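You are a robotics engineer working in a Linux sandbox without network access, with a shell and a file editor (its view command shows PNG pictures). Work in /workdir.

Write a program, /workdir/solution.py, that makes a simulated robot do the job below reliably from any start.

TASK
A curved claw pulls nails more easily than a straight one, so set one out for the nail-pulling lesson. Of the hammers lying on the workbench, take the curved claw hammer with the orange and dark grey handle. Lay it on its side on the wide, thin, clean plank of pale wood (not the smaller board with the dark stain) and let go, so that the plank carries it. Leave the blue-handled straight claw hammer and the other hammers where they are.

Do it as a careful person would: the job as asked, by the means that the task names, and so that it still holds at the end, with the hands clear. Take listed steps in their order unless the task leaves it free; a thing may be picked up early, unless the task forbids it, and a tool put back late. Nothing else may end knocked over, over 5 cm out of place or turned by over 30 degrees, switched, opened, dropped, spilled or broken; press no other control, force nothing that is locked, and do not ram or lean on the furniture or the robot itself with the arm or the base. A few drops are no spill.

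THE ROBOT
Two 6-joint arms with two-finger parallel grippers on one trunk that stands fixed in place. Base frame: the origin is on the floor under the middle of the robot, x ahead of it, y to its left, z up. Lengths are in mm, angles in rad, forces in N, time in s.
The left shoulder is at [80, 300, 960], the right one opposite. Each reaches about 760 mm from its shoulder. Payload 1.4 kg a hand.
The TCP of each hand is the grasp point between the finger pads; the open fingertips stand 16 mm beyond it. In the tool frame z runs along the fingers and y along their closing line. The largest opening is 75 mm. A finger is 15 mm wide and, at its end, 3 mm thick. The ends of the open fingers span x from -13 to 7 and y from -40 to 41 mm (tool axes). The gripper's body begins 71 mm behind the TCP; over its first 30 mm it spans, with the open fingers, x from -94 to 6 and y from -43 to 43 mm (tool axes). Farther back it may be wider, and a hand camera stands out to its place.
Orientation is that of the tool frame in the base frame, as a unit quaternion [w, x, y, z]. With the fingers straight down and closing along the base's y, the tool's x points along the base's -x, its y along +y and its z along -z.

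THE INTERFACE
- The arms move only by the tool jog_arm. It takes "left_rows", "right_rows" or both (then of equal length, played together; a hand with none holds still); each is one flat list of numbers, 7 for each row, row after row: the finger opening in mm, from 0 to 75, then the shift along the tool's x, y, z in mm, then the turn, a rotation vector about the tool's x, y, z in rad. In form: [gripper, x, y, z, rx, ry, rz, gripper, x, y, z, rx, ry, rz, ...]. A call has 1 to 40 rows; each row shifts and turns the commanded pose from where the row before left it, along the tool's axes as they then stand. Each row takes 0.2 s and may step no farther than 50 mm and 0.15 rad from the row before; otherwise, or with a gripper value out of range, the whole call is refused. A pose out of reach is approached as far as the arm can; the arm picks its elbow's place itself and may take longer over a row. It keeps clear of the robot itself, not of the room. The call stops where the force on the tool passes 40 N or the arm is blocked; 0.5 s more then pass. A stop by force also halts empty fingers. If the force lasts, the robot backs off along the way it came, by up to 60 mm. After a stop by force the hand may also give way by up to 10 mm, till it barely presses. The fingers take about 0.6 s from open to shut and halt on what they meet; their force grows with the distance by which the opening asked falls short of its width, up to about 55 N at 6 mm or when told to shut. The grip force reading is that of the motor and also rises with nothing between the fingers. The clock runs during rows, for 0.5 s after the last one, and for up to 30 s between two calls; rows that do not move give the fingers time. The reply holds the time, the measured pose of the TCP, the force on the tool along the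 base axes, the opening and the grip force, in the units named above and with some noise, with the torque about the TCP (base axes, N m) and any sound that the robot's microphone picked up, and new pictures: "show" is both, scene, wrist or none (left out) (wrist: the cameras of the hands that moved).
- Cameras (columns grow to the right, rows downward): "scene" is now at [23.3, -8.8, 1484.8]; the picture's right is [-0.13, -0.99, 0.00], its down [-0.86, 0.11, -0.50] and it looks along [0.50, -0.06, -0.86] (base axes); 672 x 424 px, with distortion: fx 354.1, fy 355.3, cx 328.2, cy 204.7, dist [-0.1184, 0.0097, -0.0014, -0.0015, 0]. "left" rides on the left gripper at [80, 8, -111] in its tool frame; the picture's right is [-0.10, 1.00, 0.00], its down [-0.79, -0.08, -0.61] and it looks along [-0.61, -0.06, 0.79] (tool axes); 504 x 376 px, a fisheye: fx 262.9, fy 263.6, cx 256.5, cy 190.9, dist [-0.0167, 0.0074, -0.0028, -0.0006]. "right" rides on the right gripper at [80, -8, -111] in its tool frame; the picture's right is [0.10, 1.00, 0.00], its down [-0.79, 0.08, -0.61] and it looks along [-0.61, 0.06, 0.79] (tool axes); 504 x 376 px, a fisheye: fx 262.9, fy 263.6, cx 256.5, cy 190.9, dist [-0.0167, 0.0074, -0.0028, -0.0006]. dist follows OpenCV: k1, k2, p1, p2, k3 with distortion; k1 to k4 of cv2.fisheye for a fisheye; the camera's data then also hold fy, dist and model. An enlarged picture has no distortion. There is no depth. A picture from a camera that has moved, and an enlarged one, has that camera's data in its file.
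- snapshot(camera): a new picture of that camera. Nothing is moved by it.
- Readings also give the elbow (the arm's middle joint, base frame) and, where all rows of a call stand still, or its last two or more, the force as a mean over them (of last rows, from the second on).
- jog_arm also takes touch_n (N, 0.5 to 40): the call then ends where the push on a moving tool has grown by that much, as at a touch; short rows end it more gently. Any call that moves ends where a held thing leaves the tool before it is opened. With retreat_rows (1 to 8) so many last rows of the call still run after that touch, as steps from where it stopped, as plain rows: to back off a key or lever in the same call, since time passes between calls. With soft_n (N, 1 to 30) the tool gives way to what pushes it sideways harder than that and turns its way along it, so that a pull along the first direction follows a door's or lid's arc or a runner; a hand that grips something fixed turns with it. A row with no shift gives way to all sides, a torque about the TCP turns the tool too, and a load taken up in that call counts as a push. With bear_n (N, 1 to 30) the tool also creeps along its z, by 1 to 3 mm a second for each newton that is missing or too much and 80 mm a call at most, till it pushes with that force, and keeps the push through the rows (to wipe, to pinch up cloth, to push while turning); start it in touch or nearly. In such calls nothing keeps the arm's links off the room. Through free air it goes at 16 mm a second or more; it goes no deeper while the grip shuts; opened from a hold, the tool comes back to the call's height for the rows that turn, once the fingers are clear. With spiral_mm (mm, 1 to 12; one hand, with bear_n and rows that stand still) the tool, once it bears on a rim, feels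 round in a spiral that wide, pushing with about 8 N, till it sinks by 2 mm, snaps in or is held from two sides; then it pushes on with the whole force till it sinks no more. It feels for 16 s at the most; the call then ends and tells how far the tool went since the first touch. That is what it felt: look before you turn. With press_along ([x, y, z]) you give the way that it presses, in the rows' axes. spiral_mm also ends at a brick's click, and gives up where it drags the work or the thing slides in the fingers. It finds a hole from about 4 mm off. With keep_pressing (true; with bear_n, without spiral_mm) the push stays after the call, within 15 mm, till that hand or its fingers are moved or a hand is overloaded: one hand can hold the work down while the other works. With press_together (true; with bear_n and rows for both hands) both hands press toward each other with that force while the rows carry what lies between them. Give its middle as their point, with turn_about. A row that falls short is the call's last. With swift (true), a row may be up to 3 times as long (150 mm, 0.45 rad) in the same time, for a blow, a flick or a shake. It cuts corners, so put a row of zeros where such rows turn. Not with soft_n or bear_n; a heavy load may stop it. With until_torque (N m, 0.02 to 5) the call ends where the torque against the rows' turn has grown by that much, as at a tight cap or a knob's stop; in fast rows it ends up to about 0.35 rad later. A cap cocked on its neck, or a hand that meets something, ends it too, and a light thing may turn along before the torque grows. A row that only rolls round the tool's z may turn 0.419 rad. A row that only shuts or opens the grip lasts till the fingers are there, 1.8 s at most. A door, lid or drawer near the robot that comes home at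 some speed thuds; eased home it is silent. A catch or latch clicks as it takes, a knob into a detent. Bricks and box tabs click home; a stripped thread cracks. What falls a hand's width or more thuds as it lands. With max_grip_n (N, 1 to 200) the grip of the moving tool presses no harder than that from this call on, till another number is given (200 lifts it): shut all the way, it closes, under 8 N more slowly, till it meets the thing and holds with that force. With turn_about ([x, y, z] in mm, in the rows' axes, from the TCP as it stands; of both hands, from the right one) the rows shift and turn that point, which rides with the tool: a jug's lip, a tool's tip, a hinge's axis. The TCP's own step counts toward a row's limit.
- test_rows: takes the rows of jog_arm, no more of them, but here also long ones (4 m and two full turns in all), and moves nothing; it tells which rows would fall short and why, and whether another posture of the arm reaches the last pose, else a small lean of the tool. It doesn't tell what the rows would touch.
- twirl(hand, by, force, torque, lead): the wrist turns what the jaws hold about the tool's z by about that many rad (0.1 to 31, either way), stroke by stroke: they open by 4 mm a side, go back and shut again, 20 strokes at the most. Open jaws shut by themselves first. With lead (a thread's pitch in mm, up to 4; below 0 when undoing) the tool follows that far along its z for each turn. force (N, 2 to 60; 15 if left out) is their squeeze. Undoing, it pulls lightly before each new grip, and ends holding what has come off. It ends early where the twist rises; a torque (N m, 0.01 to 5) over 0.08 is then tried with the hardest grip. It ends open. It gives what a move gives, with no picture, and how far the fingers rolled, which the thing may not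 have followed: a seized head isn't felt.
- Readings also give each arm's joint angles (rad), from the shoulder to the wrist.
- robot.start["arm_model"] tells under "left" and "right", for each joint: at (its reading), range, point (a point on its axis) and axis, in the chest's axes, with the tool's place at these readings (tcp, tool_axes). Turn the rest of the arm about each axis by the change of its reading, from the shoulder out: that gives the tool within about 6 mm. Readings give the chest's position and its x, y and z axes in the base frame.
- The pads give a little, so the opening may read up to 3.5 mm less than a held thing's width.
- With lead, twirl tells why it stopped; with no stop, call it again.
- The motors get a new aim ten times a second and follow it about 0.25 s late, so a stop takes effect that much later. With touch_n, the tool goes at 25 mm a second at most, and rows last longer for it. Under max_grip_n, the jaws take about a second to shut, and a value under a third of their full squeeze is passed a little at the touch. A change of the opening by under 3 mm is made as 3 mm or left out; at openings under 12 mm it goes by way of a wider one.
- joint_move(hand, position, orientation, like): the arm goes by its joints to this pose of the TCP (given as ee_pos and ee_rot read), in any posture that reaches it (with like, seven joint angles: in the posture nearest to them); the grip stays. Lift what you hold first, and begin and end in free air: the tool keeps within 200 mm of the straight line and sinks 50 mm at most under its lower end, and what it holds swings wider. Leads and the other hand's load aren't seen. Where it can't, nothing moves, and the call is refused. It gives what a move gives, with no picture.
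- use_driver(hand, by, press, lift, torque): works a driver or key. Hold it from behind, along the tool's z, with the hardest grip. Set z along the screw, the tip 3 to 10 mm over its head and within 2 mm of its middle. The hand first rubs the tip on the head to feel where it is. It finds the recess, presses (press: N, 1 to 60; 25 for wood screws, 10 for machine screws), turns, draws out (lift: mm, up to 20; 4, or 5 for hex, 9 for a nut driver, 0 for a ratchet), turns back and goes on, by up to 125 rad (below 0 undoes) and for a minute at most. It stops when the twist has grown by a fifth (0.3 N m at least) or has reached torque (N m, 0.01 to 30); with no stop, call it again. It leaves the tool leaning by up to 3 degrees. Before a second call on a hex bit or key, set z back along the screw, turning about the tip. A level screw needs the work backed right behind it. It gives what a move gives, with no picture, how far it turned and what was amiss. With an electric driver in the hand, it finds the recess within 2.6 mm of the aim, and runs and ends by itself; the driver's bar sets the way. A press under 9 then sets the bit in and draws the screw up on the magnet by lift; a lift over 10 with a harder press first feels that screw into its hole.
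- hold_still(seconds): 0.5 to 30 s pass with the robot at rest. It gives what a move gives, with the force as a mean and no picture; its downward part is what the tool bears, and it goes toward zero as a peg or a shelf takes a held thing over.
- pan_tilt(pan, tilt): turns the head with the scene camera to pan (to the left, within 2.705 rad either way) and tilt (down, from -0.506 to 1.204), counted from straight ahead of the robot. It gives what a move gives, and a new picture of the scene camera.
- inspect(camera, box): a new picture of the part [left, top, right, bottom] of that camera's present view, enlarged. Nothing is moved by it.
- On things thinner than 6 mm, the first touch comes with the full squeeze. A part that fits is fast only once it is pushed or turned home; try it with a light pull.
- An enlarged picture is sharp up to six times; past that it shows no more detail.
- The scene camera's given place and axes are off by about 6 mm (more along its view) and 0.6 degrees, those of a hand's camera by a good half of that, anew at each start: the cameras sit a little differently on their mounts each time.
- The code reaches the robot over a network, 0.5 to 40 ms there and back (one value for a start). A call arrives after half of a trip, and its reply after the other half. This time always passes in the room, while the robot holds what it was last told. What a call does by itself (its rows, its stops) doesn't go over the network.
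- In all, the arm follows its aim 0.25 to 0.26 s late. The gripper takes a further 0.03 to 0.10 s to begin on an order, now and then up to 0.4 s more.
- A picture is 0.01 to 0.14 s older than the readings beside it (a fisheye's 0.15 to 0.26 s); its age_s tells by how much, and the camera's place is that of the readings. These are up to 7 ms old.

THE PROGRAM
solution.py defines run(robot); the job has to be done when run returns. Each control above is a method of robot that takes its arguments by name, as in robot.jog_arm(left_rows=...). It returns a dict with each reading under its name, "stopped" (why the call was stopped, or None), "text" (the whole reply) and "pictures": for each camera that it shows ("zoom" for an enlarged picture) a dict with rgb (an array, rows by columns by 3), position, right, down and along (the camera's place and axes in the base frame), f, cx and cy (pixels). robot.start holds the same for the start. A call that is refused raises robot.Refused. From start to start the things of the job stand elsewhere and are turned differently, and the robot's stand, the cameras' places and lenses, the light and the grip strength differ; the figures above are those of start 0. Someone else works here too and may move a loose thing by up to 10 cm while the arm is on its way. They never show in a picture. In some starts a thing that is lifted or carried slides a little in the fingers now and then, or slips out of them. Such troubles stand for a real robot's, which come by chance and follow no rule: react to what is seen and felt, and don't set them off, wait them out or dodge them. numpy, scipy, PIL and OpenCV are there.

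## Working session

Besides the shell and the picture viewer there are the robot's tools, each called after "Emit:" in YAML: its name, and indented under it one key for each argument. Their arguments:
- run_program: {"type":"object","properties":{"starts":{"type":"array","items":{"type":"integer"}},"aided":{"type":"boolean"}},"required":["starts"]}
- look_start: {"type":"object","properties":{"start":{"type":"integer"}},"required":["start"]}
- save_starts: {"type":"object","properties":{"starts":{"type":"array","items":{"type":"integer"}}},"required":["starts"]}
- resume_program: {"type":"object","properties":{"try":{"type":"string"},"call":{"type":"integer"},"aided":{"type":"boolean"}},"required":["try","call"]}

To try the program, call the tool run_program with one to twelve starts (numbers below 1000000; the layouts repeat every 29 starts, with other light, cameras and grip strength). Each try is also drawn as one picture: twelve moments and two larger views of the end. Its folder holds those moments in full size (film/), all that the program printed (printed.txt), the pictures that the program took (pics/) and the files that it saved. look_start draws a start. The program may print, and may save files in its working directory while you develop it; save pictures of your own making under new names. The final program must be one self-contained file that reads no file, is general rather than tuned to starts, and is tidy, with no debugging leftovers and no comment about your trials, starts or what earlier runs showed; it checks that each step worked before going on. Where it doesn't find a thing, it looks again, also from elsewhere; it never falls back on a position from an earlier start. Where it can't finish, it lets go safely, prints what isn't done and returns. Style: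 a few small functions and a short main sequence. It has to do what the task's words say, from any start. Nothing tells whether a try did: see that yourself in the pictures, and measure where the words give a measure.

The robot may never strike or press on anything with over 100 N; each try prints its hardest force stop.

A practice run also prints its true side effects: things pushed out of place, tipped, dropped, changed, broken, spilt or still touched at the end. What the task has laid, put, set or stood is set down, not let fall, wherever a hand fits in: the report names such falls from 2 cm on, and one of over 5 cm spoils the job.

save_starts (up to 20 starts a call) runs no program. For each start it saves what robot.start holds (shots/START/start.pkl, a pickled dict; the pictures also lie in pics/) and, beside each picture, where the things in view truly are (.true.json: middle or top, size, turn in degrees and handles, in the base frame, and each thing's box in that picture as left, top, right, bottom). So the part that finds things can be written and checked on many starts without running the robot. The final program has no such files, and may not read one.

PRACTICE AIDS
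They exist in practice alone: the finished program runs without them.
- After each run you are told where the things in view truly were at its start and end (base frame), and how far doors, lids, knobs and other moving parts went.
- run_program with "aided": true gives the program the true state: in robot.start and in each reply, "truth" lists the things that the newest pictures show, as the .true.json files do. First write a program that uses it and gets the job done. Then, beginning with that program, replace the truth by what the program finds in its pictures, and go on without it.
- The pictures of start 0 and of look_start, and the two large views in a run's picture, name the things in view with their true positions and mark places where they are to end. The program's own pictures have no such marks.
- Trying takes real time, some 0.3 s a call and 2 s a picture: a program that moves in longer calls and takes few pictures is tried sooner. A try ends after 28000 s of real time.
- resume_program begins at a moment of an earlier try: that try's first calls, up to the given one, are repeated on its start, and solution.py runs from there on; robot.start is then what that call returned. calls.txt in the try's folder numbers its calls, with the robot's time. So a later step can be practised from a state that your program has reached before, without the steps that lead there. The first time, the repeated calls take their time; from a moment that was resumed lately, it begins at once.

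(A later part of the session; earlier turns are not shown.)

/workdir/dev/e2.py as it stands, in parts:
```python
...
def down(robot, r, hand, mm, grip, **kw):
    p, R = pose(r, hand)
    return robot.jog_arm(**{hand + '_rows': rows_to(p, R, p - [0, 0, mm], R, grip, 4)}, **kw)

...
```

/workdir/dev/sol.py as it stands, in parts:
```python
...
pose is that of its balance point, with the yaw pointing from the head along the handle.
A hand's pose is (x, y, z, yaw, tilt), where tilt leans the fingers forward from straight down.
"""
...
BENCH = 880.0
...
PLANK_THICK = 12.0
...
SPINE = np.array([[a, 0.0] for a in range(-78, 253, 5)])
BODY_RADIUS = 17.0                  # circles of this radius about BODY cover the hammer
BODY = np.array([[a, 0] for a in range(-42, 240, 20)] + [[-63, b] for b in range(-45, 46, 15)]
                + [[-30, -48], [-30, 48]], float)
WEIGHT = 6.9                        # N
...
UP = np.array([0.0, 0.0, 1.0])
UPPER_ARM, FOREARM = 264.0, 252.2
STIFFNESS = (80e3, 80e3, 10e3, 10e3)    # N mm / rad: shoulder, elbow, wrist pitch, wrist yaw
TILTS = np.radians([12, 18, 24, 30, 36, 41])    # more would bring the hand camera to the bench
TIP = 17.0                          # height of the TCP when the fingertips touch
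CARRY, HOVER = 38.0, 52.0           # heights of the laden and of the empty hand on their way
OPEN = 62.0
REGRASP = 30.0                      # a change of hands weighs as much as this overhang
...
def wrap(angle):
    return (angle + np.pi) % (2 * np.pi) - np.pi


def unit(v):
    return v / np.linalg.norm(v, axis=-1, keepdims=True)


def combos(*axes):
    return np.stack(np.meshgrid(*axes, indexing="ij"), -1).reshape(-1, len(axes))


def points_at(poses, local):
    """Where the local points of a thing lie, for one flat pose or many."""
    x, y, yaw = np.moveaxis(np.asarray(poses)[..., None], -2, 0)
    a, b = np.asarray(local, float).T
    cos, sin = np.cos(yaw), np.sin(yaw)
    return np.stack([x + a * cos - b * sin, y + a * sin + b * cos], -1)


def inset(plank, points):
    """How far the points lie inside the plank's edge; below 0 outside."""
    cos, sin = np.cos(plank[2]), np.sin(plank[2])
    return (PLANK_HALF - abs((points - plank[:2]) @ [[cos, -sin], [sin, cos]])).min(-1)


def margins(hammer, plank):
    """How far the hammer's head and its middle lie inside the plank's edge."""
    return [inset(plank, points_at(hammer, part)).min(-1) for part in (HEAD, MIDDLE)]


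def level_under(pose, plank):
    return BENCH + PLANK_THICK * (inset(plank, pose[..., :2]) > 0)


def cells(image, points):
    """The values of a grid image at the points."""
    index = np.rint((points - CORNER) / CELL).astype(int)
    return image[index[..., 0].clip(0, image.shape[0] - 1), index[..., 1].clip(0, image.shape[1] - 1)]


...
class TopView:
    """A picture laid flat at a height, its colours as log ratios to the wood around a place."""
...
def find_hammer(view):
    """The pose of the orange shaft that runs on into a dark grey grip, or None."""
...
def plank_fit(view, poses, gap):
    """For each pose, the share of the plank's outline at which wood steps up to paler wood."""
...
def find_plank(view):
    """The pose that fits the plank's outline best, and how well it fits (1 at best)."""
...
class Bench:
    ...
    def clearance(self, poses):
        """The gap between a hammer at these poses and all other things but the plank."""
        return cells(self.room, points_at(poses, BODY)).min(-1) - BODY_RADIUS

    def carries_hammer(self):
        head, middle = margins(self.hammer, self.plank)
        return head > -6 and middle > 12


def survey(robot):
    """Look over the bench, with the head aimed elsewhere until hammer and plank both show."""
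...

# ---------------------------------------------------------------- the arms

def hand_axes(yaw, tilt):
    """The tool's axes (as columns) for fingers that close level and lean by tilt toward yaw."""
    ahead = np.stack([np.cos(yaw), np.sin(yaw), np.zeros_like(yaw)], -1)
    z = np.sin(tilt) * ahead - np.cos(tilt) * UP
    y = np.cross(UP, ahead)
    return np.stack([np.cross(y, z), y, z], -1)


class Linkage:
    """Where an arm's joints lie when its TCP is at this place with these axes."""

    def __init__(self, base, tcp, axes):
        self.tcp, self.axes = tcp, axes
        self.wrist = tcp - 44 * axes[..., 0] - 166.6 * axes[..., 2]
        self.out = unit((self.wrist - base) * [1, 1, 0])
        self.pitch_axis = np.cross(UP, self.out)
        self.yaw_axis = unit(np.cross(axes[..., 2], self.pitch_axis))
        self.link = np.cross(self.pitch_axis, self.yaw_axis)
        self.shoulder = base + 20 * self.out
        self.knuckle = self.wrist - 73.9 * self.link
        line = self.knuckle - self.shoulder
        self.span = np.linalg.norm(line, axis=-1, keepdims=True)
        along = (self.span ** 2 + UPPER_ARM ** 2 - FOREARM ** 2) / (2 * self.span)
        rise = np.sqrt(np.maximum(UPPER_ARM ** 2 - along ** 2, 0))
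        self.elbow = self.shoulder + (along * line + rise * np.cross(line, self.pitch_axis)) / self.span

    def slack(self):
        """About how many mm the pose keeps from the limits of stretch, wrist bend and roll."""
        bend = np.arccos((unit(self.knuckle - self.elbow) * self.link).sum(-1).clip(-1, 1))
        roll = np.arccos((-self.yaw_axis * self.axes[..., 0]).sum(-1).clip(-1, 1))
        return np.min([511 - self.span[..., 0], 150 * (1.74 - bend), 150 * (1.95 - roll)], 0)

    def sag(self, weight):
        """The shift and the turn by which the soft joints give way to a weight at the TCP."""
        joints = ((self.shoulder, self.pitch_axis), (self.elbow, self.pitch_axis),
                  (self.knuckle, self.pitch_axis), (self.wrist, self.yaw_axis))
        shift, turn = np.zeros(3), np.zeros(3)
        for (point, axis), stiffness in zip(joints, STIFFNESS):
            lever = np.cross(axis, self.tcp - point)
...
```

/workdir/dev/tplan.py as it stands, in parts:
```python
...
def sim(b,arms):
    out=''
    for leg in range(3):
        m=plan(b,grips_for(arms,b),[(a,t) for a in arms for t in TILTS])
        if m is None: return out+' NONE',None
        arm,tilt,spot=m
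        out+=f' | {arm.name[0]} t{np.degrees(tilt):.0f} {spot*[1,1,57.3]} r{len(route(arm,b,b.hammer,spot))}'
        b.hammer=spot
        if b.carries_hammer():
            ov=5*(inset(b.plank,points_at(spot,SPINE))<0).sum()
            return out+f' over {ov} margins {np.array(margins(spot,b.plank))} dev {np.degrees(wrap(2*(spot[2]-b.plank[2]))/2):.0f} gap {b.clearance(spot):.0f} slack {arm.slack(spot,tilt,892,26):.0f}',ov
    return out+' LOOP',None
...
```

```bash
cd /workdir; python3 - <<'E'
s=open('dev/sol.py').read()
s=s[:s.index('# ---------------------------------------------------------------- the arms')]
s=s.replace("(x, y, z, yaw, tilt), where tilt leans the fingers forward from straight down.","(x, y, z, yaw, tilt, lean): the fingers tilt from straight down toward the yaw,\nand lean sideways from there.")
s=s.replace("TIP = 17.0 ","LEANS = np.array([0.0, -0.17, 0.17])            # a sideways lean adds reach when setting down\nTIP = 17.0 ")
s=s.replace("CARRY, HOVER = 38.0, 52.0","CARRY, HOVER = 40.0, 52.0").replace("OPEN = 62.0","OPEN = 66.0")
s=s.replace("return head > -6 and middle > 12","return head > -14 and middle > 14")
s+='''# ---------------------------------------------------------------- the arms

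def hand_axes(yaw, tilt, lean=0.0):
    """The tool's axes (as columns) for a hand's yaw, tilt and lean."""
    ahead = np.stack([np.cos(yaw), np.sin(yaw), np.zeros_like(yaw)], -1)
    y = np.cos(lean) * np.cross(UP, ahead) + np.sin(lean) * UP
    z = np.sin(tilt) * ahead - np.cos(tilt) * np.cross(ahead, y)
    return np.stack([np.cross(y, z), y, z], -1)


class Linkage:
    """Where an arm's joints lie when its TCP is at this place with these axes."""

    def __init__(self, base, tcp, axes):
        self.tcp, self.axes = tcp, axes
        self.wrist = tcp - 44 * axes[..., 0] - 166.6 * axes[..., 2]
        out = unit((self.wrist - base) * [1, 1, 0])
        self.pitch_axis = np.cross(UP, out)
        self.yaw_axis = unit(np.cross(axes[..., 2], self.pitch_axis))
        self.link = np.cross(self.pitch_axis, self.yaw_axis)
        self.shoulder = base + 20 * out
        self.knuckle = self.wrist - 73.9 * self.link
        line = self.knuckle - self.shoulder
        self.span = np.linalg.norm(line, axis=-1, keepdims=True)
        along = (self.span ** 2 + UPPER_ARM ** 2 - FOREARM ** 2) / (2 * self.span)
        rise = np.sqrt(np.maximum(UPPER_ARM ** 2 - along ** 2, 0))
        self.elbow = self.shoulder + (along * line + rise * np.cross(line, self.pitch_axis)) / self.span

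    def slack(self):
        """About how many mm the pose keeps from the limits of stretch, wrist bend and roll."""
        bend = np.arccos((unit(self.knuckle - self.elbow) * self.link).sum(-1).clip(-1, 1))
        roll = np.arccos((-self.yaw_axis * self.axes[..., 0]).sum(-1).clip(-1, 1))
        return np.min([511 - self.span[..., 0], 150 * (1.74 - bend), 150 * (1.95 - roll)], 0)

    def sag(self, weight):
        """The shift and the turn by which the soft joints give way to a weight at the TCP."""
        joints = ((self.shoulder, self.pitch_axis), (self.elbow, self.pitch_axis),
                  (self.knuckle, self.pitch_axis), (self.wrist, self.yaw_axis))
        shift, turn = np.zeros(3), np.zeros(3)
        for (point, axis), stiffness in zip(joints, STIFFNESS):
            lever = np.cross(axis, self.tcp - point)
            angle = -weight * lever[2] / stiffness
            shift, turn = shift + angle * lever, turn + angle * axis
        return shift, turn


class Arm:
    """One arm. It keeps track of the commanded pose, which the soft joints only come near."""

    def __init__(self, robot, name, side):
        self.robot, self.name, self.side = robot, name, side
        self.base = np.array(robot.start["chest position"]) + [60, 300 * side, 0]
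        self.reply = robot.start
        self.opening = OPEN
        self.resync()

    def reading(self, key):
        return np.array(self.reply[f"{self.name}_{key}"], float)

    def resync(self):
        """Take the hand as unladen and as commanded to where it reads."""
        turn = Rotation.from_quat(np.roll(self.reading("ee_rot"), -1))
        self.aim = self.reading("ee_pos"), turn.as_matrix()
        yaw, lean, pitch = turn.as_euler("ZXY")
        self.pose, self.load = np.array([*self.aim[0], yaw, wrap(np.pi - pitch), lean]), 0.0

    def drawn_back(self, poses, by):
        """Flat poses or points, shifted toward this arm's base."""
        return poses + by * unit((self.base - poses) * [1, 1, 0])

    def slack(self, poses, level, tilt, lean=0.0):
        """The reach to spare for working at flat poses on this level, and for hovering there."""
        axes = hand_axes(poses[..., 2], tilt, lean)
        tcp = poses * [1, 1, 0] + (level + TIP) * UP
        raised = self.drawn_back(tcp, BACK) + HOVER * UP
        return np.minimum(*(Linkage(self.base, point, axes).slack() for point in (tcp, raised)))

    def send(self, rows, **options):
        """Play the rows; False if the call was stopped."""
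        self.reply = self.robot.jog_arm(**{f"{self.name}_rows": np.ravel(rows).tolist()}, **options)
        if self.reply["stopped"]:
            self.resync()
        return not self.reply["stopped"]

    def glide(self, spot, height, tilt, lean=0.0, load=None, speed=110.0, **options):
        """Ease to a flat pose at a height, aiming off by the sag of the load (N) borne there."""
        start = np.array([*self.pose, self.load])
        end = np.array([*spot[:2], height, wrap(spot[2]), tilt, lean, self.load if load is None else load])
        way = end - start
        length = np.linalg.norm(way[:3]) + 180 * np.linalg.norm(way[3:6]) + 7 * abs(way[6])
        count = int(min(3 + np.ceil(length / speed / 0.2), 40))
        rows = []
        for share in (1 - np.cos(np.pi * np.arange(1, count + 1) / count)) / 2:
            tcp, angles, weight = np.split(start + share * way, [3, 6])
            axes = hand_axes(*angles)
            shift, turn = Linkage(self.base, tcp, axes).sag(weight[0])
            place, frame = self.aim
            self.aim = tcp - shift, Rotation.from_rotvec(-turn).as_matrix() @ axes
            rows.append([self.opening, *(self.aim[0] - place) @ frame,
                         *Rotation.from_matrix(frame.T @ self.aim[1]).as_rotvec()])
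        self.pose, self.load = end[:6], end[6]
        return self.send(rows, **options)

    def set_opening(self, opening, **options):
        self.opening = opening
        return self.send([[opening, 0, 0, 0, 0, 0, 0]] * 2, **options)

    def holds(self):
        return self.opening == 0 and 17 < self.reading("grip_width") < 38

    def park(self):
        """Out to the side, clear of the bench and of the head camera's view."""
        self.glide([225, 480 * self.side, 0.6 * self.side], BENCH + 130, 0.2, speed=140)


# ---------------------------------------------------------------- planning

def route(arm, bench, start, end):
    """Flat poses that take the lifted hammer past the other things to the end, or None."""
    first, last = arm.drawn_back(start, BACK), arm.drawn_back(end, BACK / 2)
    for detour in (0, 40, 80):
        bend = arm.drawn_back((first + last) / 2, detour)
        path = np.vstack([np.linspace(first, bend, 15), np.linspace(bend, last, 15)])
        if bench.clearance(path).min() > 0 and cells(bench.footing, path[:, :2]).min() > 30:
            return [first, bend, last] if detour else [first, last]
    return None


def plank_spots(bench):
    """Poses in which the plank carries the hammer, and their costs: little should hang over."""
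    local = combos(np.arange(-90, 91, 5), np.arange(-60, 61, 5), np.radians(np.arange(0, 360, 5)))
    spots = np.column_stack([points_at(bench.plank, local[:, :2]), wrap(local[:, 2] + bench.plank[2])])
    head, middle = margins(spots, bench.plank)
    fits = (head > -3) & (middle > 25)
    spots, head, middle = spots[fits], head[fits], middle[fits]
    overhang = 5 * (inset(bench.plank, points_at(spots, SPINE)) < 0).sum(-1)
    gap = bench.clearance(spots)
    cost = (overhang + 3 * lack(head, 20) + 0.7 * lack(middle, 80) + 2 * lack(middle, 45)
            + 2 * lack(gap, 15))
    return spots[gap > 0], cost[gap > 0]


def bench_spots(bench):
    """Poses on the bare bench at which the hammer can change hands, and their costs."""
    spots = combos(np.arange(340, 660, 15), np.arange(-300, 301, 15), np.radians(np.arange(-100, 101, 10)))
    body = points_at(spots, BODY)
    gap = np.minimum(cells(bench.footing, body), -inset(bench.plank, body)).min(-1) - BODY_RADIUS
    way = np.linalg.norm((spots - bench.hammer) * [1, 1, 150], axis=-1)
    cost = REGRASP + 1.5 * lack(gap, 35) + 0.03 * way
    return spots[gap > 14], cost[gap > 14]


def strain(slack):
    """The cost of working close to an arm's limits."""
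    return np.where(slack > 0, 1.2 * lack(slack, 15), np.inf)


def laying_costs(arm, spots, level, tilt):
    """The cost of laying the hammer at the spots, for each of the leans."""
    return np.array([strain(arm.slack(spots, level, tilt, lean)) + 220 * abs(lean) for lean in LEANS])


def grips_for(arms, bench):
    """The ways to take the hammer where it lies, as (arm, tilt, cost)."""
    level = level_under(bench.hammer, bench.plank)
    grips = [(arm, tilt, strain(arm.slack(bench.hammer, level, tilt)) + 15 * tilt ** 2)
             for arm in arms for tilt in TILTS]
    return [grip for grip in grips if np.isfinite(grip[2])]


def cheapest(arm, bench, start, spots, costs):
    """The cost and the pose of the cheapest spot to which a route leads."""
    for index in np.argsort(costs)[:150]:
        if np.isfinite(costs[index]) and route(arm, bench, start, spots[index]):
            return costs[index], spots[index]
    return np.inf, None


def plan(arms, bench, grips):
    """The next move as (arm, tilt, target), or None.

    One of the grips lays the hammer on the plank, or, where another arm or tilt does that much
    better, on the bench within the reach of that one.
    """
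    finals, final_costs = plank_spots(bench)
    totals = {(arm, tilt): final_costs + laying_costs(arm, finals, BENCH + PLANK_THICK, tilt).min(0)
              for arm in arms for tilt in TILTS}
    moves = [(np.inf, None)]
    for arm, tilt, extra in grips:
        cost, spot = cheapest(arm, bench, bench.hammer, finals, totals[arm, tilt])
        moves.append((cost + extra, (arm, tilt, spot)))

    stops, stop_costs = bench_spots(bench)
    for (taker, next_tilt), costs in totals.items():
        if costs.min(initial=np.inf) + REGRASP >= min(move[0] for move in moves):
            continue
        taking = stop_costs + strain(taker.slack(stops, BENCH, next_tilt) - 15) + 15 * next_tilt ** 2
        for arm, tilt, extra in grips:
            cost, stop = cheapest(arm, bench, bench.hammer, stops, taking + strain(arm.slack(stops, BENCH, tilt)))
            if stop is not None:
                moves.append((extra + cost + cheapest(taker, bench, stop, finals, costs)[0], (arm, tilt, stop)))
    return min(moves, key=lambda move: move[0])[1]


# ---------------------------------------------------------------- handling

def apart(first, second):
    """The distance and the angle between two flat poses."""
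    return np.linalg.norm(first[:2] - second[:2]), abs(wrap(first[2] - second[2]))


def sight_hammer(arm, expected, level):
    """The hammer's pose in the hand camera's newest picture, if it lies about where expected."""
    seen = find_hammer(TopView(arm.reply["pictures"][arm.name], level + 24, expected[:2], 130))
    if seen is None:
        return None
    distance, angle = apart(seen, expected)
    return seen if distance < 35 and angle < 0.3 else None


def take(arm, bench, tilt):
    """Grip the hammer at its balance point. Gives the flat pose of the hand, or None."""
    level = level_under(bench.hammer, bench.plank)
    touch, spot = level + TIP, bench.hammer
    for back, height in ((BACK, HOVER), (BACK / 3, 33)):
        arm.glide(arm.drawn_back(spot, back), touch + height, tilt, show="wrist")
        spot = sight_hammer(arm, spot, level)
        if spot is None:
            print("The hammer isn't where it was seen.")
            return None
    arm.glide(spot, touch + 22, tilt)
    arm.glide(spot, touch - 16, tilt, speed=35)
    contact = arm.reading("ee_pos")[2]
    if contact > touch + 13:
        print("The fingers came down on something.")
        return None
    arm.glide(spot, contact + 8, tilt, speed=50)
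    arm.set_opening(0, show="wrist")
    if not arm.holds():
        print("The fingers missed the handle.")
        return None
    return np.array([*arm.reading("ee_pos")[:2], spot[2]])


def moved_plank(arm, plank):
    """The plank's pose in the head camera's newest picture, if it lies elsewhere now."""
    view = TopView(arm.reply["pictures"]["scene"], BENCH + PLANK_THICK)
    pose, fit = find_plank(view)
    return pose if fit > max(0.4, plank_fit(view, plank, 6) + 0.15) else None


def carry(arms, arm, bench, tilt, target, offset):
    """Lift the hammer and take it low over the bench to the target, or to a new one if the plank
    has been moved. Gives the pose and the lean for laying it down, or None if it slipped out.

    offset leads from the head camera's figures to those of the arm.
    """
    height = arm.reading("ee_pos")[2] - level_under(bench.hammer, bench.plank)
    arm.glide(bench.hammer + offset, arm.reading("ee_pos")[2] + 6, tilt, load=WEIGHT, speed=50)
    for _ in range(4):
        lean = LEANS[laying_costs(arm, target, level_under(target, bench.plank), tilt).argmin()]
        path = route(arm, bench, bench.hammer, target)
        for pose in path:
            last = pose is path[-1]
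            if arm.holds():
                arm.glide(pose + offset, BENCH + height + CARRY, tilt, lean * last, speed=70,
                          show="both" if last else "none")
        if not arm.holds():
            return None
        plank = moved_plank(arm, bench.plank)
        if plank is None:
            break
        print("The plank has been moved.")
        bench.plank, bench.hammer = plank, path[-1]
        move = plan(arms, bench, [(arm, tilt, 0)])
        if move is None:
            target = bench.hammer
            break
        target = move[2]
    return target + offset, level_under(target, bench.plank) + height, lean


def lay_down(arm, spot, height, tilt, lean):
    """Lower the hammer until the wood below has taken over its weight."""
    arm.glide(spot, height + 16, tilt, lean, speed=40)
    spot = spot + np.clip([*(spot[:2] - arm.reading("ee_pos")[:2]), 0], -6, 6) / 2
    for z, load in ((height - 2, None), (height - 6, 0.0)):
        if arm.holds():
            arm.glide(spot, z, tilt, lean, load=load, speed=35)


def withdraw(arm):
    """Open the fingers, rise from between the things and park."""
    x, y, z, yaw, tilt, lean = arm.pose
    if arm.opening != OPEN:
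        arm.set_opening(OPEN)
    height = BENCH + PLANK_THICK + TIP + HOVER
    arm.glide(arm.drawn_back(np.array([x, y, yaw]), BACK), height, tilt, lean, load=0.0, speed=60)
    arm.park()


def move_hammer(arms, bench, arm, tilt, target):
    """One pick and place; whatever comes of it, the hand ends empty and parked."""
    hand = take(arm, bench, tilt)
    if hand is not None:
        laying = carry(arms, arm, bench, tilt, target, hand - bench.hammer)
        if laying is None:
            print("The hammer slipped out of the fingers.")
        else:
            lay_down(arm, *laying[:2], tilt, laying[2])
    withdraw(arm)


def run(robot):
    arms = [Arm(robot, "left", 1), Arm(robot, "right", -1)]
    for arm in arms:
        arm.park()
    for moves_left in range(MAX_MOVES, -1, -1):
        bench = survey(robot)
        if bench is None:
            print("Not done: the hammer or the plank can't be found.")
            return
        if bench.carries_hammer():
            print("Done: the hammer lies on the plank.")
            return
        move = plan(arms, bench, grips_for(arms, bench))
        if move is None or not moves_left:
            print("Not done: the hammer can't be brought onto the plank.")
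            return
        move_hammer(arms, bench, *move)
'''
s=s.replace("OPEN = 66.0\n","BACK = 24.0                         # a raised hand keeps this much nearer to its base, for reach\nOPEN = 66.0\nMAX_MOVES = 10\n")
s=s.replace('''def combos(''','''def lack(value, wanted):
    return np.maximum(wanted - value, 0)


def combos(''')
open('dev/sol.py','w').write(s)
t=open('dev/tplan.py').read()
t=t.replace("plan(b,grips_for(arms,b),[(a,t) for a in arms for t in TILTS])","plan(arms,b,grips_for(arms,b))").replace("slack {arm.slack(spot,tilt,892,26):.0f}","lean {LEANS[laying_costs(arm,spot,892,tilt).argmin()]} slack {max(arm.slack(spot,892,tilt,l) for l in LEANS):.0f}")
open('dev/tplan.py','w').write(t)
E
cat > dev/logger.py <<'E'


# ---- development logger
import pickle as _pk
np.set_printoptions(precision=1, suppress=True, linewidth=220)
_LOG = []
_out = open('log.txt', 'w')
def _p(*a):
    print(*a, file=_out, flush=True)
def _truth(r):
    d = {x['name'][:4]: x for x in r.get('truth', [])}
    o = ''
    if 'oran' in d:
        h = d['oran']; y = np.radians(h['yaw'] + 90)
        o += f" H {np.array(h['centre'][:2]) - 86.5 * np.array([np.cos(y), np.sin(y)])} z{h['centre'][2]:.0f} yaw {h['yaw'] + 90:.0f} tilt {h['tilt']} foot {h['foot_top_z'][0]:.0f}"
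    if 'thin' in d:
        h = d['thin']; o += f" P {h['centre'][:2]} {h['yaw']:.0f}"
    return o
_send = Arm.send
def _lsend(self, rows, **o):
    want = self.pose.copy(); load = self.load
    ok = _send(self, rows, **o)
    r = self.reply
    R = Rotation.from_quat(np.roll(self.reading('ee_rot'), -1)).as_matrix()
    _p(f"{r['clock']:5.1f} {self.name[0]} to {want[:3]} {np.degrees(want[3:])} L{load:.0f} err {self.reading('ee_pos') - want[:3]} {np.degrees(Rotation.from_matrix(R @ hand_axes(*want[3:]).T).as_rotvec())} Fz {self.reading('force')[2]} w {self.reading('grip_width')}", (r['stopped'] or ''), _truth(r) if r['pictures'] else '', [l for l in r['text'].split('\n') if 'sound' in l or 'heard' in l or 'short' in l] or '')
    _LOG.append((self.name, want, load, r))
    return ok
Arm.send = _lsend
def _wrap(name, fmt):
    f = globals()[name]
    def g(*a, **k):
        v = f(*a, **k); _p('   ', name, fmt(v, *a)); return v
    globals()[name] = g
_d = lambda p: None if p is None else p * [1, 1, 57.3]
_wrap('survey', lambda b, r: b and f"hammer {_d(b.hammer)} plank {_d(b.plank)} margins {np.array(margins(b.hammer, b.plank))}")
_wrap('plan', lambda m, *a: m and f"{m[0].name} {np.degrees(m[1]):.0f} {_d(m[2])} margins {np.array(margins(m[2], a[1].plank))}")
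_wrap('sight_hammer', lambda p, *a: _d(p))
_wrap('find_plank', lambda v, *a: f"{_d(v[0])} fit {v[1]:.2f}")
_run = run
def run(robot):
    _p('start', _truth(robot.start))
    pt = robot.pan_tilt
    def pan_tilt(**k):
        r = pt(**k); _LOG.append(('scene', None, 0, r)); _p(f"{r['clock']:5.1f} look", _truth(r)); return r
    robot.pan_tilt = pan_tilt
    try:
        _run(robot)
    finally:
        _pk.dump(_LOG, open('log.pkl', 'wb'))
E
python3 dev/tplan.py | sed -n '1,2p;5p;9,12p;27p'; cat dev/sol.py dev/logger.py > solution.py
```

```text
0  | r t24 [520. -75. -30.] r2 | l t41 [624.  91. -44.] r2 over 70 margins [17. 80.] dev -10 gap 21 lean 0.0 slack 32 0.6s
1  | r t30 [520. -60. -10.] r2 | l t41 [626. 166.  49.] r2 over 65 margins [-0. 52.] dev -30 gap 15 lean -0.17 slack 8 0.6s
4  | r t18 [ 490. -105.  -20.] r2 | l t41 [596. 145. -67.] r2 over 70 margins [20. 80.] dev 0 gap 75 lean 0.0 slack 49 0.8s
8  | r t41 [556.  32.  69.] r2 over 70 margins [17. 80.] dev -10 gap 57 lean 0.0 slack 30 0.3s
9  | r t41 [531. 118.  75.] r2 over 65 margins [15. 75.] dev 0 gap 39 lean -0.17 slack 1 0.3s
10  | r t18 [460. -30. -20.] r2 | l t24 [411. 175. -13.] r2 over 70 margins [20. 85.] dev 0 gap 123 lean 0.0 slack 106 0.8s
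11  | r t12 [460. -30. -20.] r2 | l t24 [561. 176. -33.] r2 over 100 margins [ 2. 41.] dev -35 gap 5 lean 0.0 slack 43 0.7s
26  | r t12 [460. -60. -10.] r2 | l t30 [571. 135. -41.] r2 over 50 margins [ 4. 54.] dev -25 gap 15 lean 0.0 slack 49 1.0s
```

Emit:
run_program:
  starts: [5,1]
  aided: true

```text
start 5: the program ran to its end; ended at 52 s after 19 calls; force stops 0; side effects: none; picture: runs/009_start5/film.png
truly, at the start (base frame, mm): orange curved claw hammer middle [617.0, -181.0, 894.0], turned -90.0 degrees; thin plank middle [533.0, 57.0, 886.0], turned 17.0 degrees; blue straight claw hammer middle [606.0, -384.0, 895.0], turned -90.0 degrees; gripping tool drawer middle [579.0, 390.0, 746.0], slid to 0.0 (shut 0.0, open 360.0); measuring tool drawer middle [579.0, -110.0, 746.0], slid to 0.0 (shut 0.0, open 360.0); tack tray middle [660.0, 400.0, 891.0], turned -90.0 degrees; bench scale tare button middle [594.0, 575.0, 899.0], slid to -0.0 (shut 0.0, open 2.0); finishing tool drawer middle [579.0, -610.0, 746.0], slid to 0.0 (shut 0.0, open 360.0)
truly, at the end (base frame, mm): orange curved claw hammer middle [580.0, 60.0, 905.0], turned -73.0 degrees; thin plank middle [533.0, 57.0, 886.0], turned 17.0 degrees; blue straight claw hammer middle [606.0, -384.0, 895.0], turned -90.0 degrees; bench scale tare button middle [594.0, 575.0, 899.0], slid to -0.0 (shut 0.0, open 2.0); oil dish middle [495.0, -815.0, 894.0], turned -90.0 degrees
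truly, parts that move: gripping tool drawer slides from 0 (shut) to 360 (open) mm: 0 at the start, 0 to 0 on the way, 0 at the end; measuring tool drawer slides from 0 (shut) to 360 (open) mm: 0 at the start, 0 to 0 on the way, 0 at the end; bench scale tare button slides from 0 (shut) to 2 (open) mm: -0 at the start, -0 to -0 on the way, -0 at the end; finishing tool drawer slides from 0 (shut) to 360 (open) mm: 0 at the start, 0 to 0 on the way, 0 at the end
Done: the hammer lies on the plank.

start 1: the program ran to its end; ended at 330 s after 110 calls; force stops 0; side effects: none; picture: runs/009_start1/film.png
truly, at the start (base frame, mm): orange curved claw hammer middle [667.0, -131.0, 894.0], turned -90.0 degrees; thin plank middle [636.0, 190.0, 886.0], turned -101.0 degrees; blue straight claw hammer middle [656.0, -334.0, 895.0], turned -90.0 degrees; gripping tool drawer middle [629.0, 440.0, 746.0], slid to 0.0 (shut 0.0, open 360.0); measuring tool drawer middle [629.0, -60.0, 746.0], slid to 0.0 (shut 0.0, open 360.0); tack tray middle [710.0, 450.0, 891.0], turned -90.0 degrees; finishing tool drawer middle [629.0, -560.0, 746.0], slid to 0.0 (shut 0.0, open 360.0)
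truly, at the end (base frame, mm): orange curved claw hammer middle [604.0, 116.0, 905.0], turned -173.0 degrees; thin plank middle [636.0, 190.0, 886.0], turned -101.0 degrees; blue straight claw hammer middle [656.0, -334.0, 895.0], turned -90.0 degrees; oil dish middle [545.0, -765.0, 894.0], turned -90.0 degrees
truly, parts that move: gripping tool drawer slides from 0 (shut) to 360 (open) mm: 0 at the start, 0 to 0 on the way, 0 at the end; measuring tool drawer slides from 0 (shut) to 360 (open) mm: 0 at the start, 0 to 0 on the way, 0 at the end; finishing tool drawer slides from 0 (shut) to 360 (open) mm: 0 at the start, 0 to 0 on the way, 0 at the end; bench scale tare button slides from 0 (shut) to 2 (open) mm: -0 at the start, -0 to -0 on the way, -0 at the end
The hammer isn't where it was seen.
The fingers missed the handle.
The fingers missed the handle.
The fingers missed the handle.
The fingers missed the handle.
The fingers missed the handle.
The fingers missed the handle.
The fingers missed the handle.
Not done: the hammer can't be brought onto the plank.
```

```bash
cd /workdir; sed 's/  */ /g' runs/009_start5/log.txt | cut -c1-210; echo; sed 's/  */ /g' runs/009_start1/log.txt | grep -v find_plank | cut -c1-210 | sed -n '4,75p'
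```

```text
start H [ 530.5 -181. ] z894 yaw 0 tilt 90 foot 878 P [533.0, 57.0] 17
 3.8 l to [ 225. 480. 1010.] [34.4 11.5 0. ] L0 err [ 0. -1.4 -1.2] [ 0.2 0.2 -0.1] Fz -1.2 w 66.0 
 7.5 r to [ 225. -480. 1010.] [-34.4 11.5 0. ] L0 err [ 1.3 0.2 -2. ] [-0.2 0.2 -0. ] Fz -2.7 w 66.0 
 8.6 look H [ 530.5 -181. ] z894 yaw 0 tilt 90 foot 878 P [533.0, 57.0] 17
 find_plank [532.8 48.4 16.5] fit 1.00
 survey hammer [ 528. -190.9 0. ] plank [532.8 48.4 16.5] margins [-189.8 -162.4]
 plan right 30 [492.5 26. 16.5] margins [20. 80.]
 16.3 r to [ 504.6 -196.4 949. ] [ 0. 30. 0.] L0 err [-2.7 -1.5 0.8] [ 0.1 -0. -0.1] Fz -1.7 w 66.0 H [ 530.5 -181. ] z894 yaw 0 tilt 90 foot 878 P [533.0, 57.0] 17 
 sight_hammer [ 536.3 -178.9 -2.1]
 17.9 r to [ 528.5 -180.9 930. ] [-2.1 30. 0. ] L0 err [-3.9 -1.7 0.5] [-0.2 0.3 0. ] Fz -2.4 w 66.0 H [ 530.5 -181. ] z894 yaw 0 tilt 90 foot 878 P [533.0, 57.0] 17 
 sight_hammer [ 534.3 -177.1 -2.4]
 19.3 r to [ 534.3 -177.1 919. ] [-2.4 30. 0. ] L0 err [-4.2 -2.7 2.8] [-0. 0.3 0.4] Fz -0.7 w 66.0 
 21.6 r to [ 534.3 -177.1 881. ] [-2.4 30. 0. ] L0 err [ 1.8 -0.7 15.4] [ 0.4 -0.6 0.2] Fz 8.2 w 65.8 
 23.3 r to [ 534.3 -177.1 904.4] [-2.4 30. 0. ] L0 err [-0.7 -1.4 -2.2] [0.2 0.1 0.1] Fz -1.6 w 66.0 
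 24.6 r to [ 534.3 -177.1 904.4] [-2.4 30. 0. ] L0 err [-0.4 -1.4 -1.3] [ 0. -0. 0.1] Fz -0.5 w 26.6 H [ 530.5 -181. ] z894 yaw 0 tilt 90 foot 878 P [533.0, 57.0] 17 
 27.0 r to [ 533.9 -178.5 909.1] [-2.4 30. 0. ] L7 err [ 1.7 -0.6 -0.4] [-0. -0.2 -0.1] Fz -8.1 w 26.6 
 28.7 r to [ 510.5 -184. 943.1] [-2.4 30. 0. ] L7 err [ 7.5 0.3 -5.4] [ 0. -0.2 0.1] Fz -5.7 w 26.6 
 33.9 r to [488.8 31.1 943.1] [14.1 30. 0. ] L7 err [4. 0.2 4.2] [ 0.4 -0.6 0.1] Fz -7.8 w 26.6 H [490.3 27.7] z933 yaw 17 tilt 90 foot 918 P [533.0, 57.0] 17 
 find_plank [532.1 48.9 16. ] fit 0.63
 36.7 r to [498.4 38.4 931.1] [14.1 30. 0. ] L7 err [2.6 0.2 4.7] [ 0.5 -0.6 -0.1] Fz -8.2 w 26.6 
 38.5 r to [497.1 38.2 913.1] [14.1 30. 0. ] L7 err [3.8 0.5 7. ] [ 0.2 -0.1 -0. ] Fz -0.7 w 26.6 
 41.2 r to [497.1 38.2 909.1] [14.1 30. 0. ] L0 err [2.8 0.4 9.1] [ 0.7 -0.8 0.2] Fz -1.9 w 26.6 
 42.3 r to [497.1 38.2 909.1] [14.1 30. 0. ] L0 err [2.9 0.2 9. ] [ 0.8 -0.7 0.1] Fz 0.3 w 65.5 
 44.4 r to [478.1 23.5 961. ] [14.1 30. 0. ] L0 err [ 1.7 -2.2 -10.8] [-0.6 1. 0.2] Fz -1.7 w 65.5 
 51.0 r to [ 225. -480. 1010.] [-34.4 11.5 0. ] L0 err [-0.2 0.6 1. ] [-0.4 0.2 -0. ] Fz -2.4 w 65.5 
 52.0 look H [497.3 34.7] z905 yaw 17 tilt 89 foot 889 P [533.0, 57.0] 17
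 find_plank [532.7 48.3 16.5] fit 0.96
 survey hammer [496.7 27.4 16.3] plank [532.7 48.3 16.5] margins [20.2 80.1]

 8.6 look H [ 580.5 -131. ] z894 yaw 0 tilt 90 foot 878 P [636.0, 190.0] -101
 survey hammer [ 581.2 -127.2 1.7] plank [626.1 193.4 80.2] margins [-252.5 -166.4]
 plan right 30 [520. -60. -10.] margins [-187.8 -128.1]
 16.9 r to [ 558.4 -134.8 949. ] [ 1.7 30. 0. ] L0 err [ 0.1 -1. 4.5] [ 0.4 -0.4 -0.5] Fz -3.1 w 66.0 H [ 580.5 -131. ] z894 yaw 0 tilt 90 foot 878 P [636.0, 190.0] -101 
 sight_hammer [ 574.2 -136. -2.6]
 18.5 r to [ 566.6 -138.5 930. ] [-2.6 30. 0. ] L0 err [-2.6 0.4 2.6] [0.1 0.1 0.4] Fz -1.4 w 66.0 H [ 580.5 -131. ] z894 yaw 0 tilt 90 foot 878 P [636.0, 190.0] -101 
 sight_hammer None
 20.6 r to [ 543.7 -145.8 961. ] [-2.6 30. 0. ] L0 err [ 2.4 2. -5. ] [0.2 0.3 0.5] Fz 0.9 w 66.0 
 26.0 r to [ 225. -480. 1010.] [-34.4 11.5 0. ] L0 err [-1.2 0. -2. ] [-0.4 0.1 0.2] Fz -3.3 w 66.0 
 27.0 look H [ 580.5 -131. ] z894 yaw 0 tilt 90 foot 878 P [636.0, 190.0] -101
 survey hammer [ 581.2 -127.1 1.8] plank [626.1 193.4 80.2] margins [-252.5 -166.2]
 plan right 30 [520. -60. -10.] margins [-187.8 -128.1]
 35.2 r to [ 558.5 -134.7 949. ] [ 1.8 30. 0. ] L0 err [-1.6 -2.7 2.7] [ 0.4 -0.3 -0.6] Fz -2.0 w 66.0 H [ 580.5 -131. ] z894 yaw 0 tilt 90 foot 878 P [636.0, 190.0] -101 
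 sight_hammer [ 574.2 -136.3 -3. ]
 36.9 r to [ 566.5 -138.7 930. ] [-3. 30. 0.] L0 err [-1.4 1.1 6.5] [ 0.6 -0.4 0.7] Fz 0.6 w 66.0 H [ 580.5 -131. ] z894 yaw 0 tilt 90 foot 878 P [636.0, 190.0] -101 
 sight_hammer [ 576.1 -137.1 -2.7]
 38.3 r to [ 576.1 -137.1 919. ] [-2.7 30. 0. ] L0 err [-4.8 1. 2.3] [0.3 0.4 0.4] Fz -1.3 w 66.0 
 40.7 r to [ 576.1 -137.1 881. ] [-2.7 30. 0. ] L0 err [0.1 2.3 9.8] [ 0.6 -0.5 0.3] Fz 3.9 w 66.0 
 42.2 r to [ 576.1 -137.1 898.8] [-2.7 30. 0. ] L0 err [-0.5 2.1 1.5] [ 0.5 -0.3 0.3] Fz -2.0 w 66.0 
 43.6 r to [ 576.1 -137.1 898.8] [-2.7 30. 0. ] L0 err [-0.7 1.5 1.6] [ 0.3 -0.2 0.3] Fz 2.1 w 27.1 H [ 580.5 -131. ] z894 yaw 0 tilt 90 foot 878 P [636.0, 190.0] -101 
 45.9 r to [ 575.4 -135.6 906.4] [-2.7 30. 0. ] L7 err [-1.4 0.3 -1.1] [0.1 0.3 0.2] Fz -8.2 w 27.1 
 47.7 r to [ 552.6 -143.2 940.4] [-2.7 30. 0. ] L7 err [ 3. 2.1 -8.5] [0.1 0.6 0.3] Fz -5.6 w 27.1 
 50.6 r to [503.5 -74. 940.4] [-14.4 30. 0. ] L7 err [-2. -1.1 -6.8] [0.2 1.1 0.3] Fz -8.5 w 27.1 H [505.4 -72. ] z922 yaw -12 tilt 88 foot 901 P [636.0, 190.0] -101 
 53.7 r to [514.2 -68.5 916.4] [-14.4 30. 0. ] L7 err [-3.7 -1. 5.8] [0.5 0.5 0.3] Fz -5.9 w 27.1 
 55.5 r to [516. -68. 898.4] [-14.4 30. 0. ] L7 err [-1.3 0.7 7.4] [0.8 0.1 0.3] Fz -4.3 w 27.1 
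 58.2 r to [516. -68. 894.4] [-14.4 30. 0. ] L0 err [-0.9 -0.3 6.9] [ 0.2 -0.3 0.4] Fz 4.4 w 27.1 
 59.4 r to [516. -68. 894.4] [-14.4 30. 0. ] L0 err [-0.7 -0.5 6.1] [ 0.2 -0.3 0.1] Fz 2.3 w 66.2 
 61.8 r to [494.6 -78.8 961. ] [-14.4 30. 0. ] L0 err [ -0.3 -0.5 -10.2] [-0.4 1. 0. ] Fz -1.2 w 66.2 
 67.1 r to [ 225. -480. 1010.] [-34.4 11.5 0. ] L0 err [-0.7 1. -1. ] [-0.5 0.2 -0. ] Fz -3.5 w 66.2 
 68.2 look H [519.4 -63. ] z894 yaw -12 tilt 90 foot 878 P [636.0, 190.0] -101
 survey hammer [518. -62. -10.1] plank [626.2 193.1 80.2] margins [-189.7 -130.2]
 plan left 41 [633. 232.6 -74.8] margins [ 8.5 53.7]
 77.8 l to [499.1 -47.1 949. ] [-10.1 41. 0. ] L0 err [0.5 1.6 3.6] [-0.3 -0.2 0.4] Fz -3.3 w 66.0 H [519.4 -63. ] z894 yaw -12 tilt 90 foot 878 P [636.0, 190.0] -101 
 sight_hammer [542.4 -81.5 -12.2]
 79.7 l to [536.1 -76.5 930. ] [-12.2 41. 0. ] L0 err [ 1.1 -1.7 6. ] [-0.7 -0.6 0.5] Fz -1.7 w 66.0 H [519.4 -63. ] z894 yaw -12 tilt 90 foot 878 P [636.0, 190.0] -101 
 sight_hammer [538. -79.1 -11.1]
 81.1 l to [538. -79.1 919. ] [-11.1 41. 0. ] L0 err [-0.4 0.2 6.7] [-0.1 -0. -0.4] Fz -0.5 w 66.0 
 83.5 l to [538. -79.1 881. ] [-11.1 41. 0. ] L0 err [ 0.1 -0. 27.4] [-0.4 -1.6 -0. ] Fz 8.6 w 66.0 
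 85.4 l to [538. -79.1 916.4] [-11.1 41. 0. ] L0 err [-0.7 0.7 4. ] [-0. -0.7 -0.1] Fz -1.2 w 66.0 
 86.8 l to [538. -79.1 916.4] [-11.1 41. 0. ] L0 err [-0.7 0.2 4. ] [-0.1 -0.6 -0.3] Fz 1.0 w 25.3 H [519.4 -63. ] z894 yaw -12 tilt 90 foot 878 P [636.0, 190.0] -101 
 89.1 l to [537.3 -78.9 926.4] [-11.1 41. 0. ] L7 err [ 6.6 -4.4 8.7] [-0.8 -1.6 0.1] Fz -6.6 w 25.3 
 90.9 l to [518.5 -64. 960.4] [-11.1 41. 0. ] L7 err [ 6.3 -3.4 -10. ] [ 0.3 -0.2 -0. ] Fz -4.6 w 25.3 
 98.1 l to [640.4 217. 960.4] [-75.9 41. 9.7] L7 err [ -6.1 -30.1 13.1] [-0.7 -1.9 6.7] Fz -8.2 w 25.3 H [610. 212.8] z930 yaw -69 tilt 94 foot 900 P [636.0, 190.0] -101 ["left hand out of reach, approached as 
100.5 l to [652.3 215.6 948.4] [-75.9 41. 9.7] L7 err [-19.5 -28.2 19.1] [-0.8 -0.9 6.5] Fz -3.1 w 25.3 ["left hand out of reach, approached as far as the arm can: row 3 (row 3: the arm can't take that pose fro
102.2 l to [655.3 218.6 930.4] [-75.9 41. 9.7] L7 err [-18. -28.2 7. ] [-0.7 -0. 6.6] Fz -2.6 w 25.3 
105.0 l to [655.3 218.6 926.4] [-75.9 41. 9.7] L0 err [-24. -28.2 3.5] [-0.8 1.2 6.9] Fz 1.7 w 25.3 
106.3 l to [655.3 218.6 926.4] [-75.9 41. 9.7] L0 err [-22.8 -28.2 1.3] [-1. 1.2 6.8] Fz 2.0 w 66.0 
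108.3 l to [631.6 221.9 961. ] [-75.9 41. 9.7] L0 err [-21. -29.8 -0.5] [-1. 1.2 6.7] Fz 1.1 w 66.0 
115.7 l to [ 225. 480. 1010.] [34.4 11.5 0. ] L0 err [-46.2 -73.4 7.4] [-1. 0.6 6. ] Fz 0.9 w 66.0 
116.7 look H [622. 214.8] z905 yaw -69 tilt 89 foot 889 P [636.0, 190.0] -101
 survey hammer [606.4 219.5 -69.2] plank [627.1 193.3 80.2] margins [-20.4 71.1]
 plan left 41 [634. 232.7 -74.8] margins [ 8.5 53.7]
126.6 l to [582.7 223. 961. ] [-69.2 41. 0. ] L0 err [-23.2 -32.7 11.7] [-0.8 0. 6.8] Fz -1.1 w 66.0 H [622. 214.8] z905 yaw -69 tilt 89 foot 889 P [636.0, 190.0] -101 
 sight_hammer [630.6 198.7 -68.3]
128.6 l to [622.7 200.1 942. ] [-68.3 41. 0. ] L0 err [-20.2 -28.4 14.1] [-1.6 -0.3 6.1] Fz -0.2 w 66.0 H [622. 214.8] z905 yaw -69 tilt 89 foot 889 P [636.0, 190.0] -101 
 sight_hammer [632.3 196.5 -69.2]
130.0 l to [632.3 196.5 931. ] [-69.2 41. 0. ] L0 err [-20.2 -27.5 10.1] [-1.3 0.5 6.7] Fz -4.4 w 66.0 
132.4 l to [632.3 196.5 893. ] [-69.2 41. 0. ] L0 err [-14.4 -28.7 20. ] [-1.6 -1.3 6.3] Fz 4.7 w 66.0 
134.1 l to [632.3 196.5 921. ] [-69.2 41. 0. ] L0 err [-17.6 -27.2 10.3] [-1.1 -0.3 6.5] Fz -2.7 w 66.0 
135.5 l to [632.3 196.5 921. ] [-69.2 41. 0. ] L0 err [-14.6 -26.1 13.4] [-0.9 -1.3 6.6] Fz -1.2 w 0.0 H [610. 209.8] z905 yaw -69 tilt 89 foot 889 P [636.0, 190.0] -101 
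136.8 l to [632.3 196.5 921. ] [-69.2 41. 0. ] L0 err [-22.2 -28.5 -1.3] [-0.8 1.4 6.5] Fz 0.6 w 65.8 
138.8 l to [608.7 200.8 961. ] [-69.2 41. 0. ] L0 err [-19.9 -30.4 -0.2] [-0.8 1. 6.6] Fz 0.0 w 65.8 
146.0 l to [ 225. 480. 1010.] [34.4 11.5 0. ] L0 err [-46. -73.3 6.4] [-1. 0.5 6.2] Fz 0.4 w 65.8 
147.0 look H [610. 209.8] z905 yaw -69 tilt 89 foot 889 P [636.0, 190.0] -101
 survey hammer [594.6 214.1 -68.5] plank [625.7 193.3 79.6] margins [-30.6 78.9]
 plan left 41 [632.9 232.7 -75.4] margins [ 8.5 53.7]
157.1 l to [570.9 217.9 961. ] [-68.5 41. 0. ] L0 err [-21.3 -33.7 12.1] [-1. 0.2 6.8] Fz 0.4 w 65.8 H [610. 209.8] z905 yaw -69 tilt 89 foot 889 P [636.0, 190.0] -101 
 sight_hammer [619.2 193.6 -68.1]
158.9 l to [611.3 195.1 942. ] [-68.1 41. 0. ] L0 err [-18.5 -31.5 12.2] [-1.2 -0.2 6. ] Fz -2.0 w 65.8 H [610. 209.8] z905 yaw -69 tilt 89 foot 889 P [636.0, 190.0] -101 
 sight_hammer [619.3 192.6 -69.3]
160.4 l to [619.3 192.6 931. ] [-69.3 41. 0. ] L0 err [-18.8 -30.5 12. ] [-1.2 0.3 6.9] Fz -1.7 w 65.8 
162.7 l to [619.3 192.6 893. ] [-69.3 41. 0. ] L0 err [-12.4 -31.5 19.7] [-1.6 -1.6 6.4] Fz 4.4 w 65.8 
```

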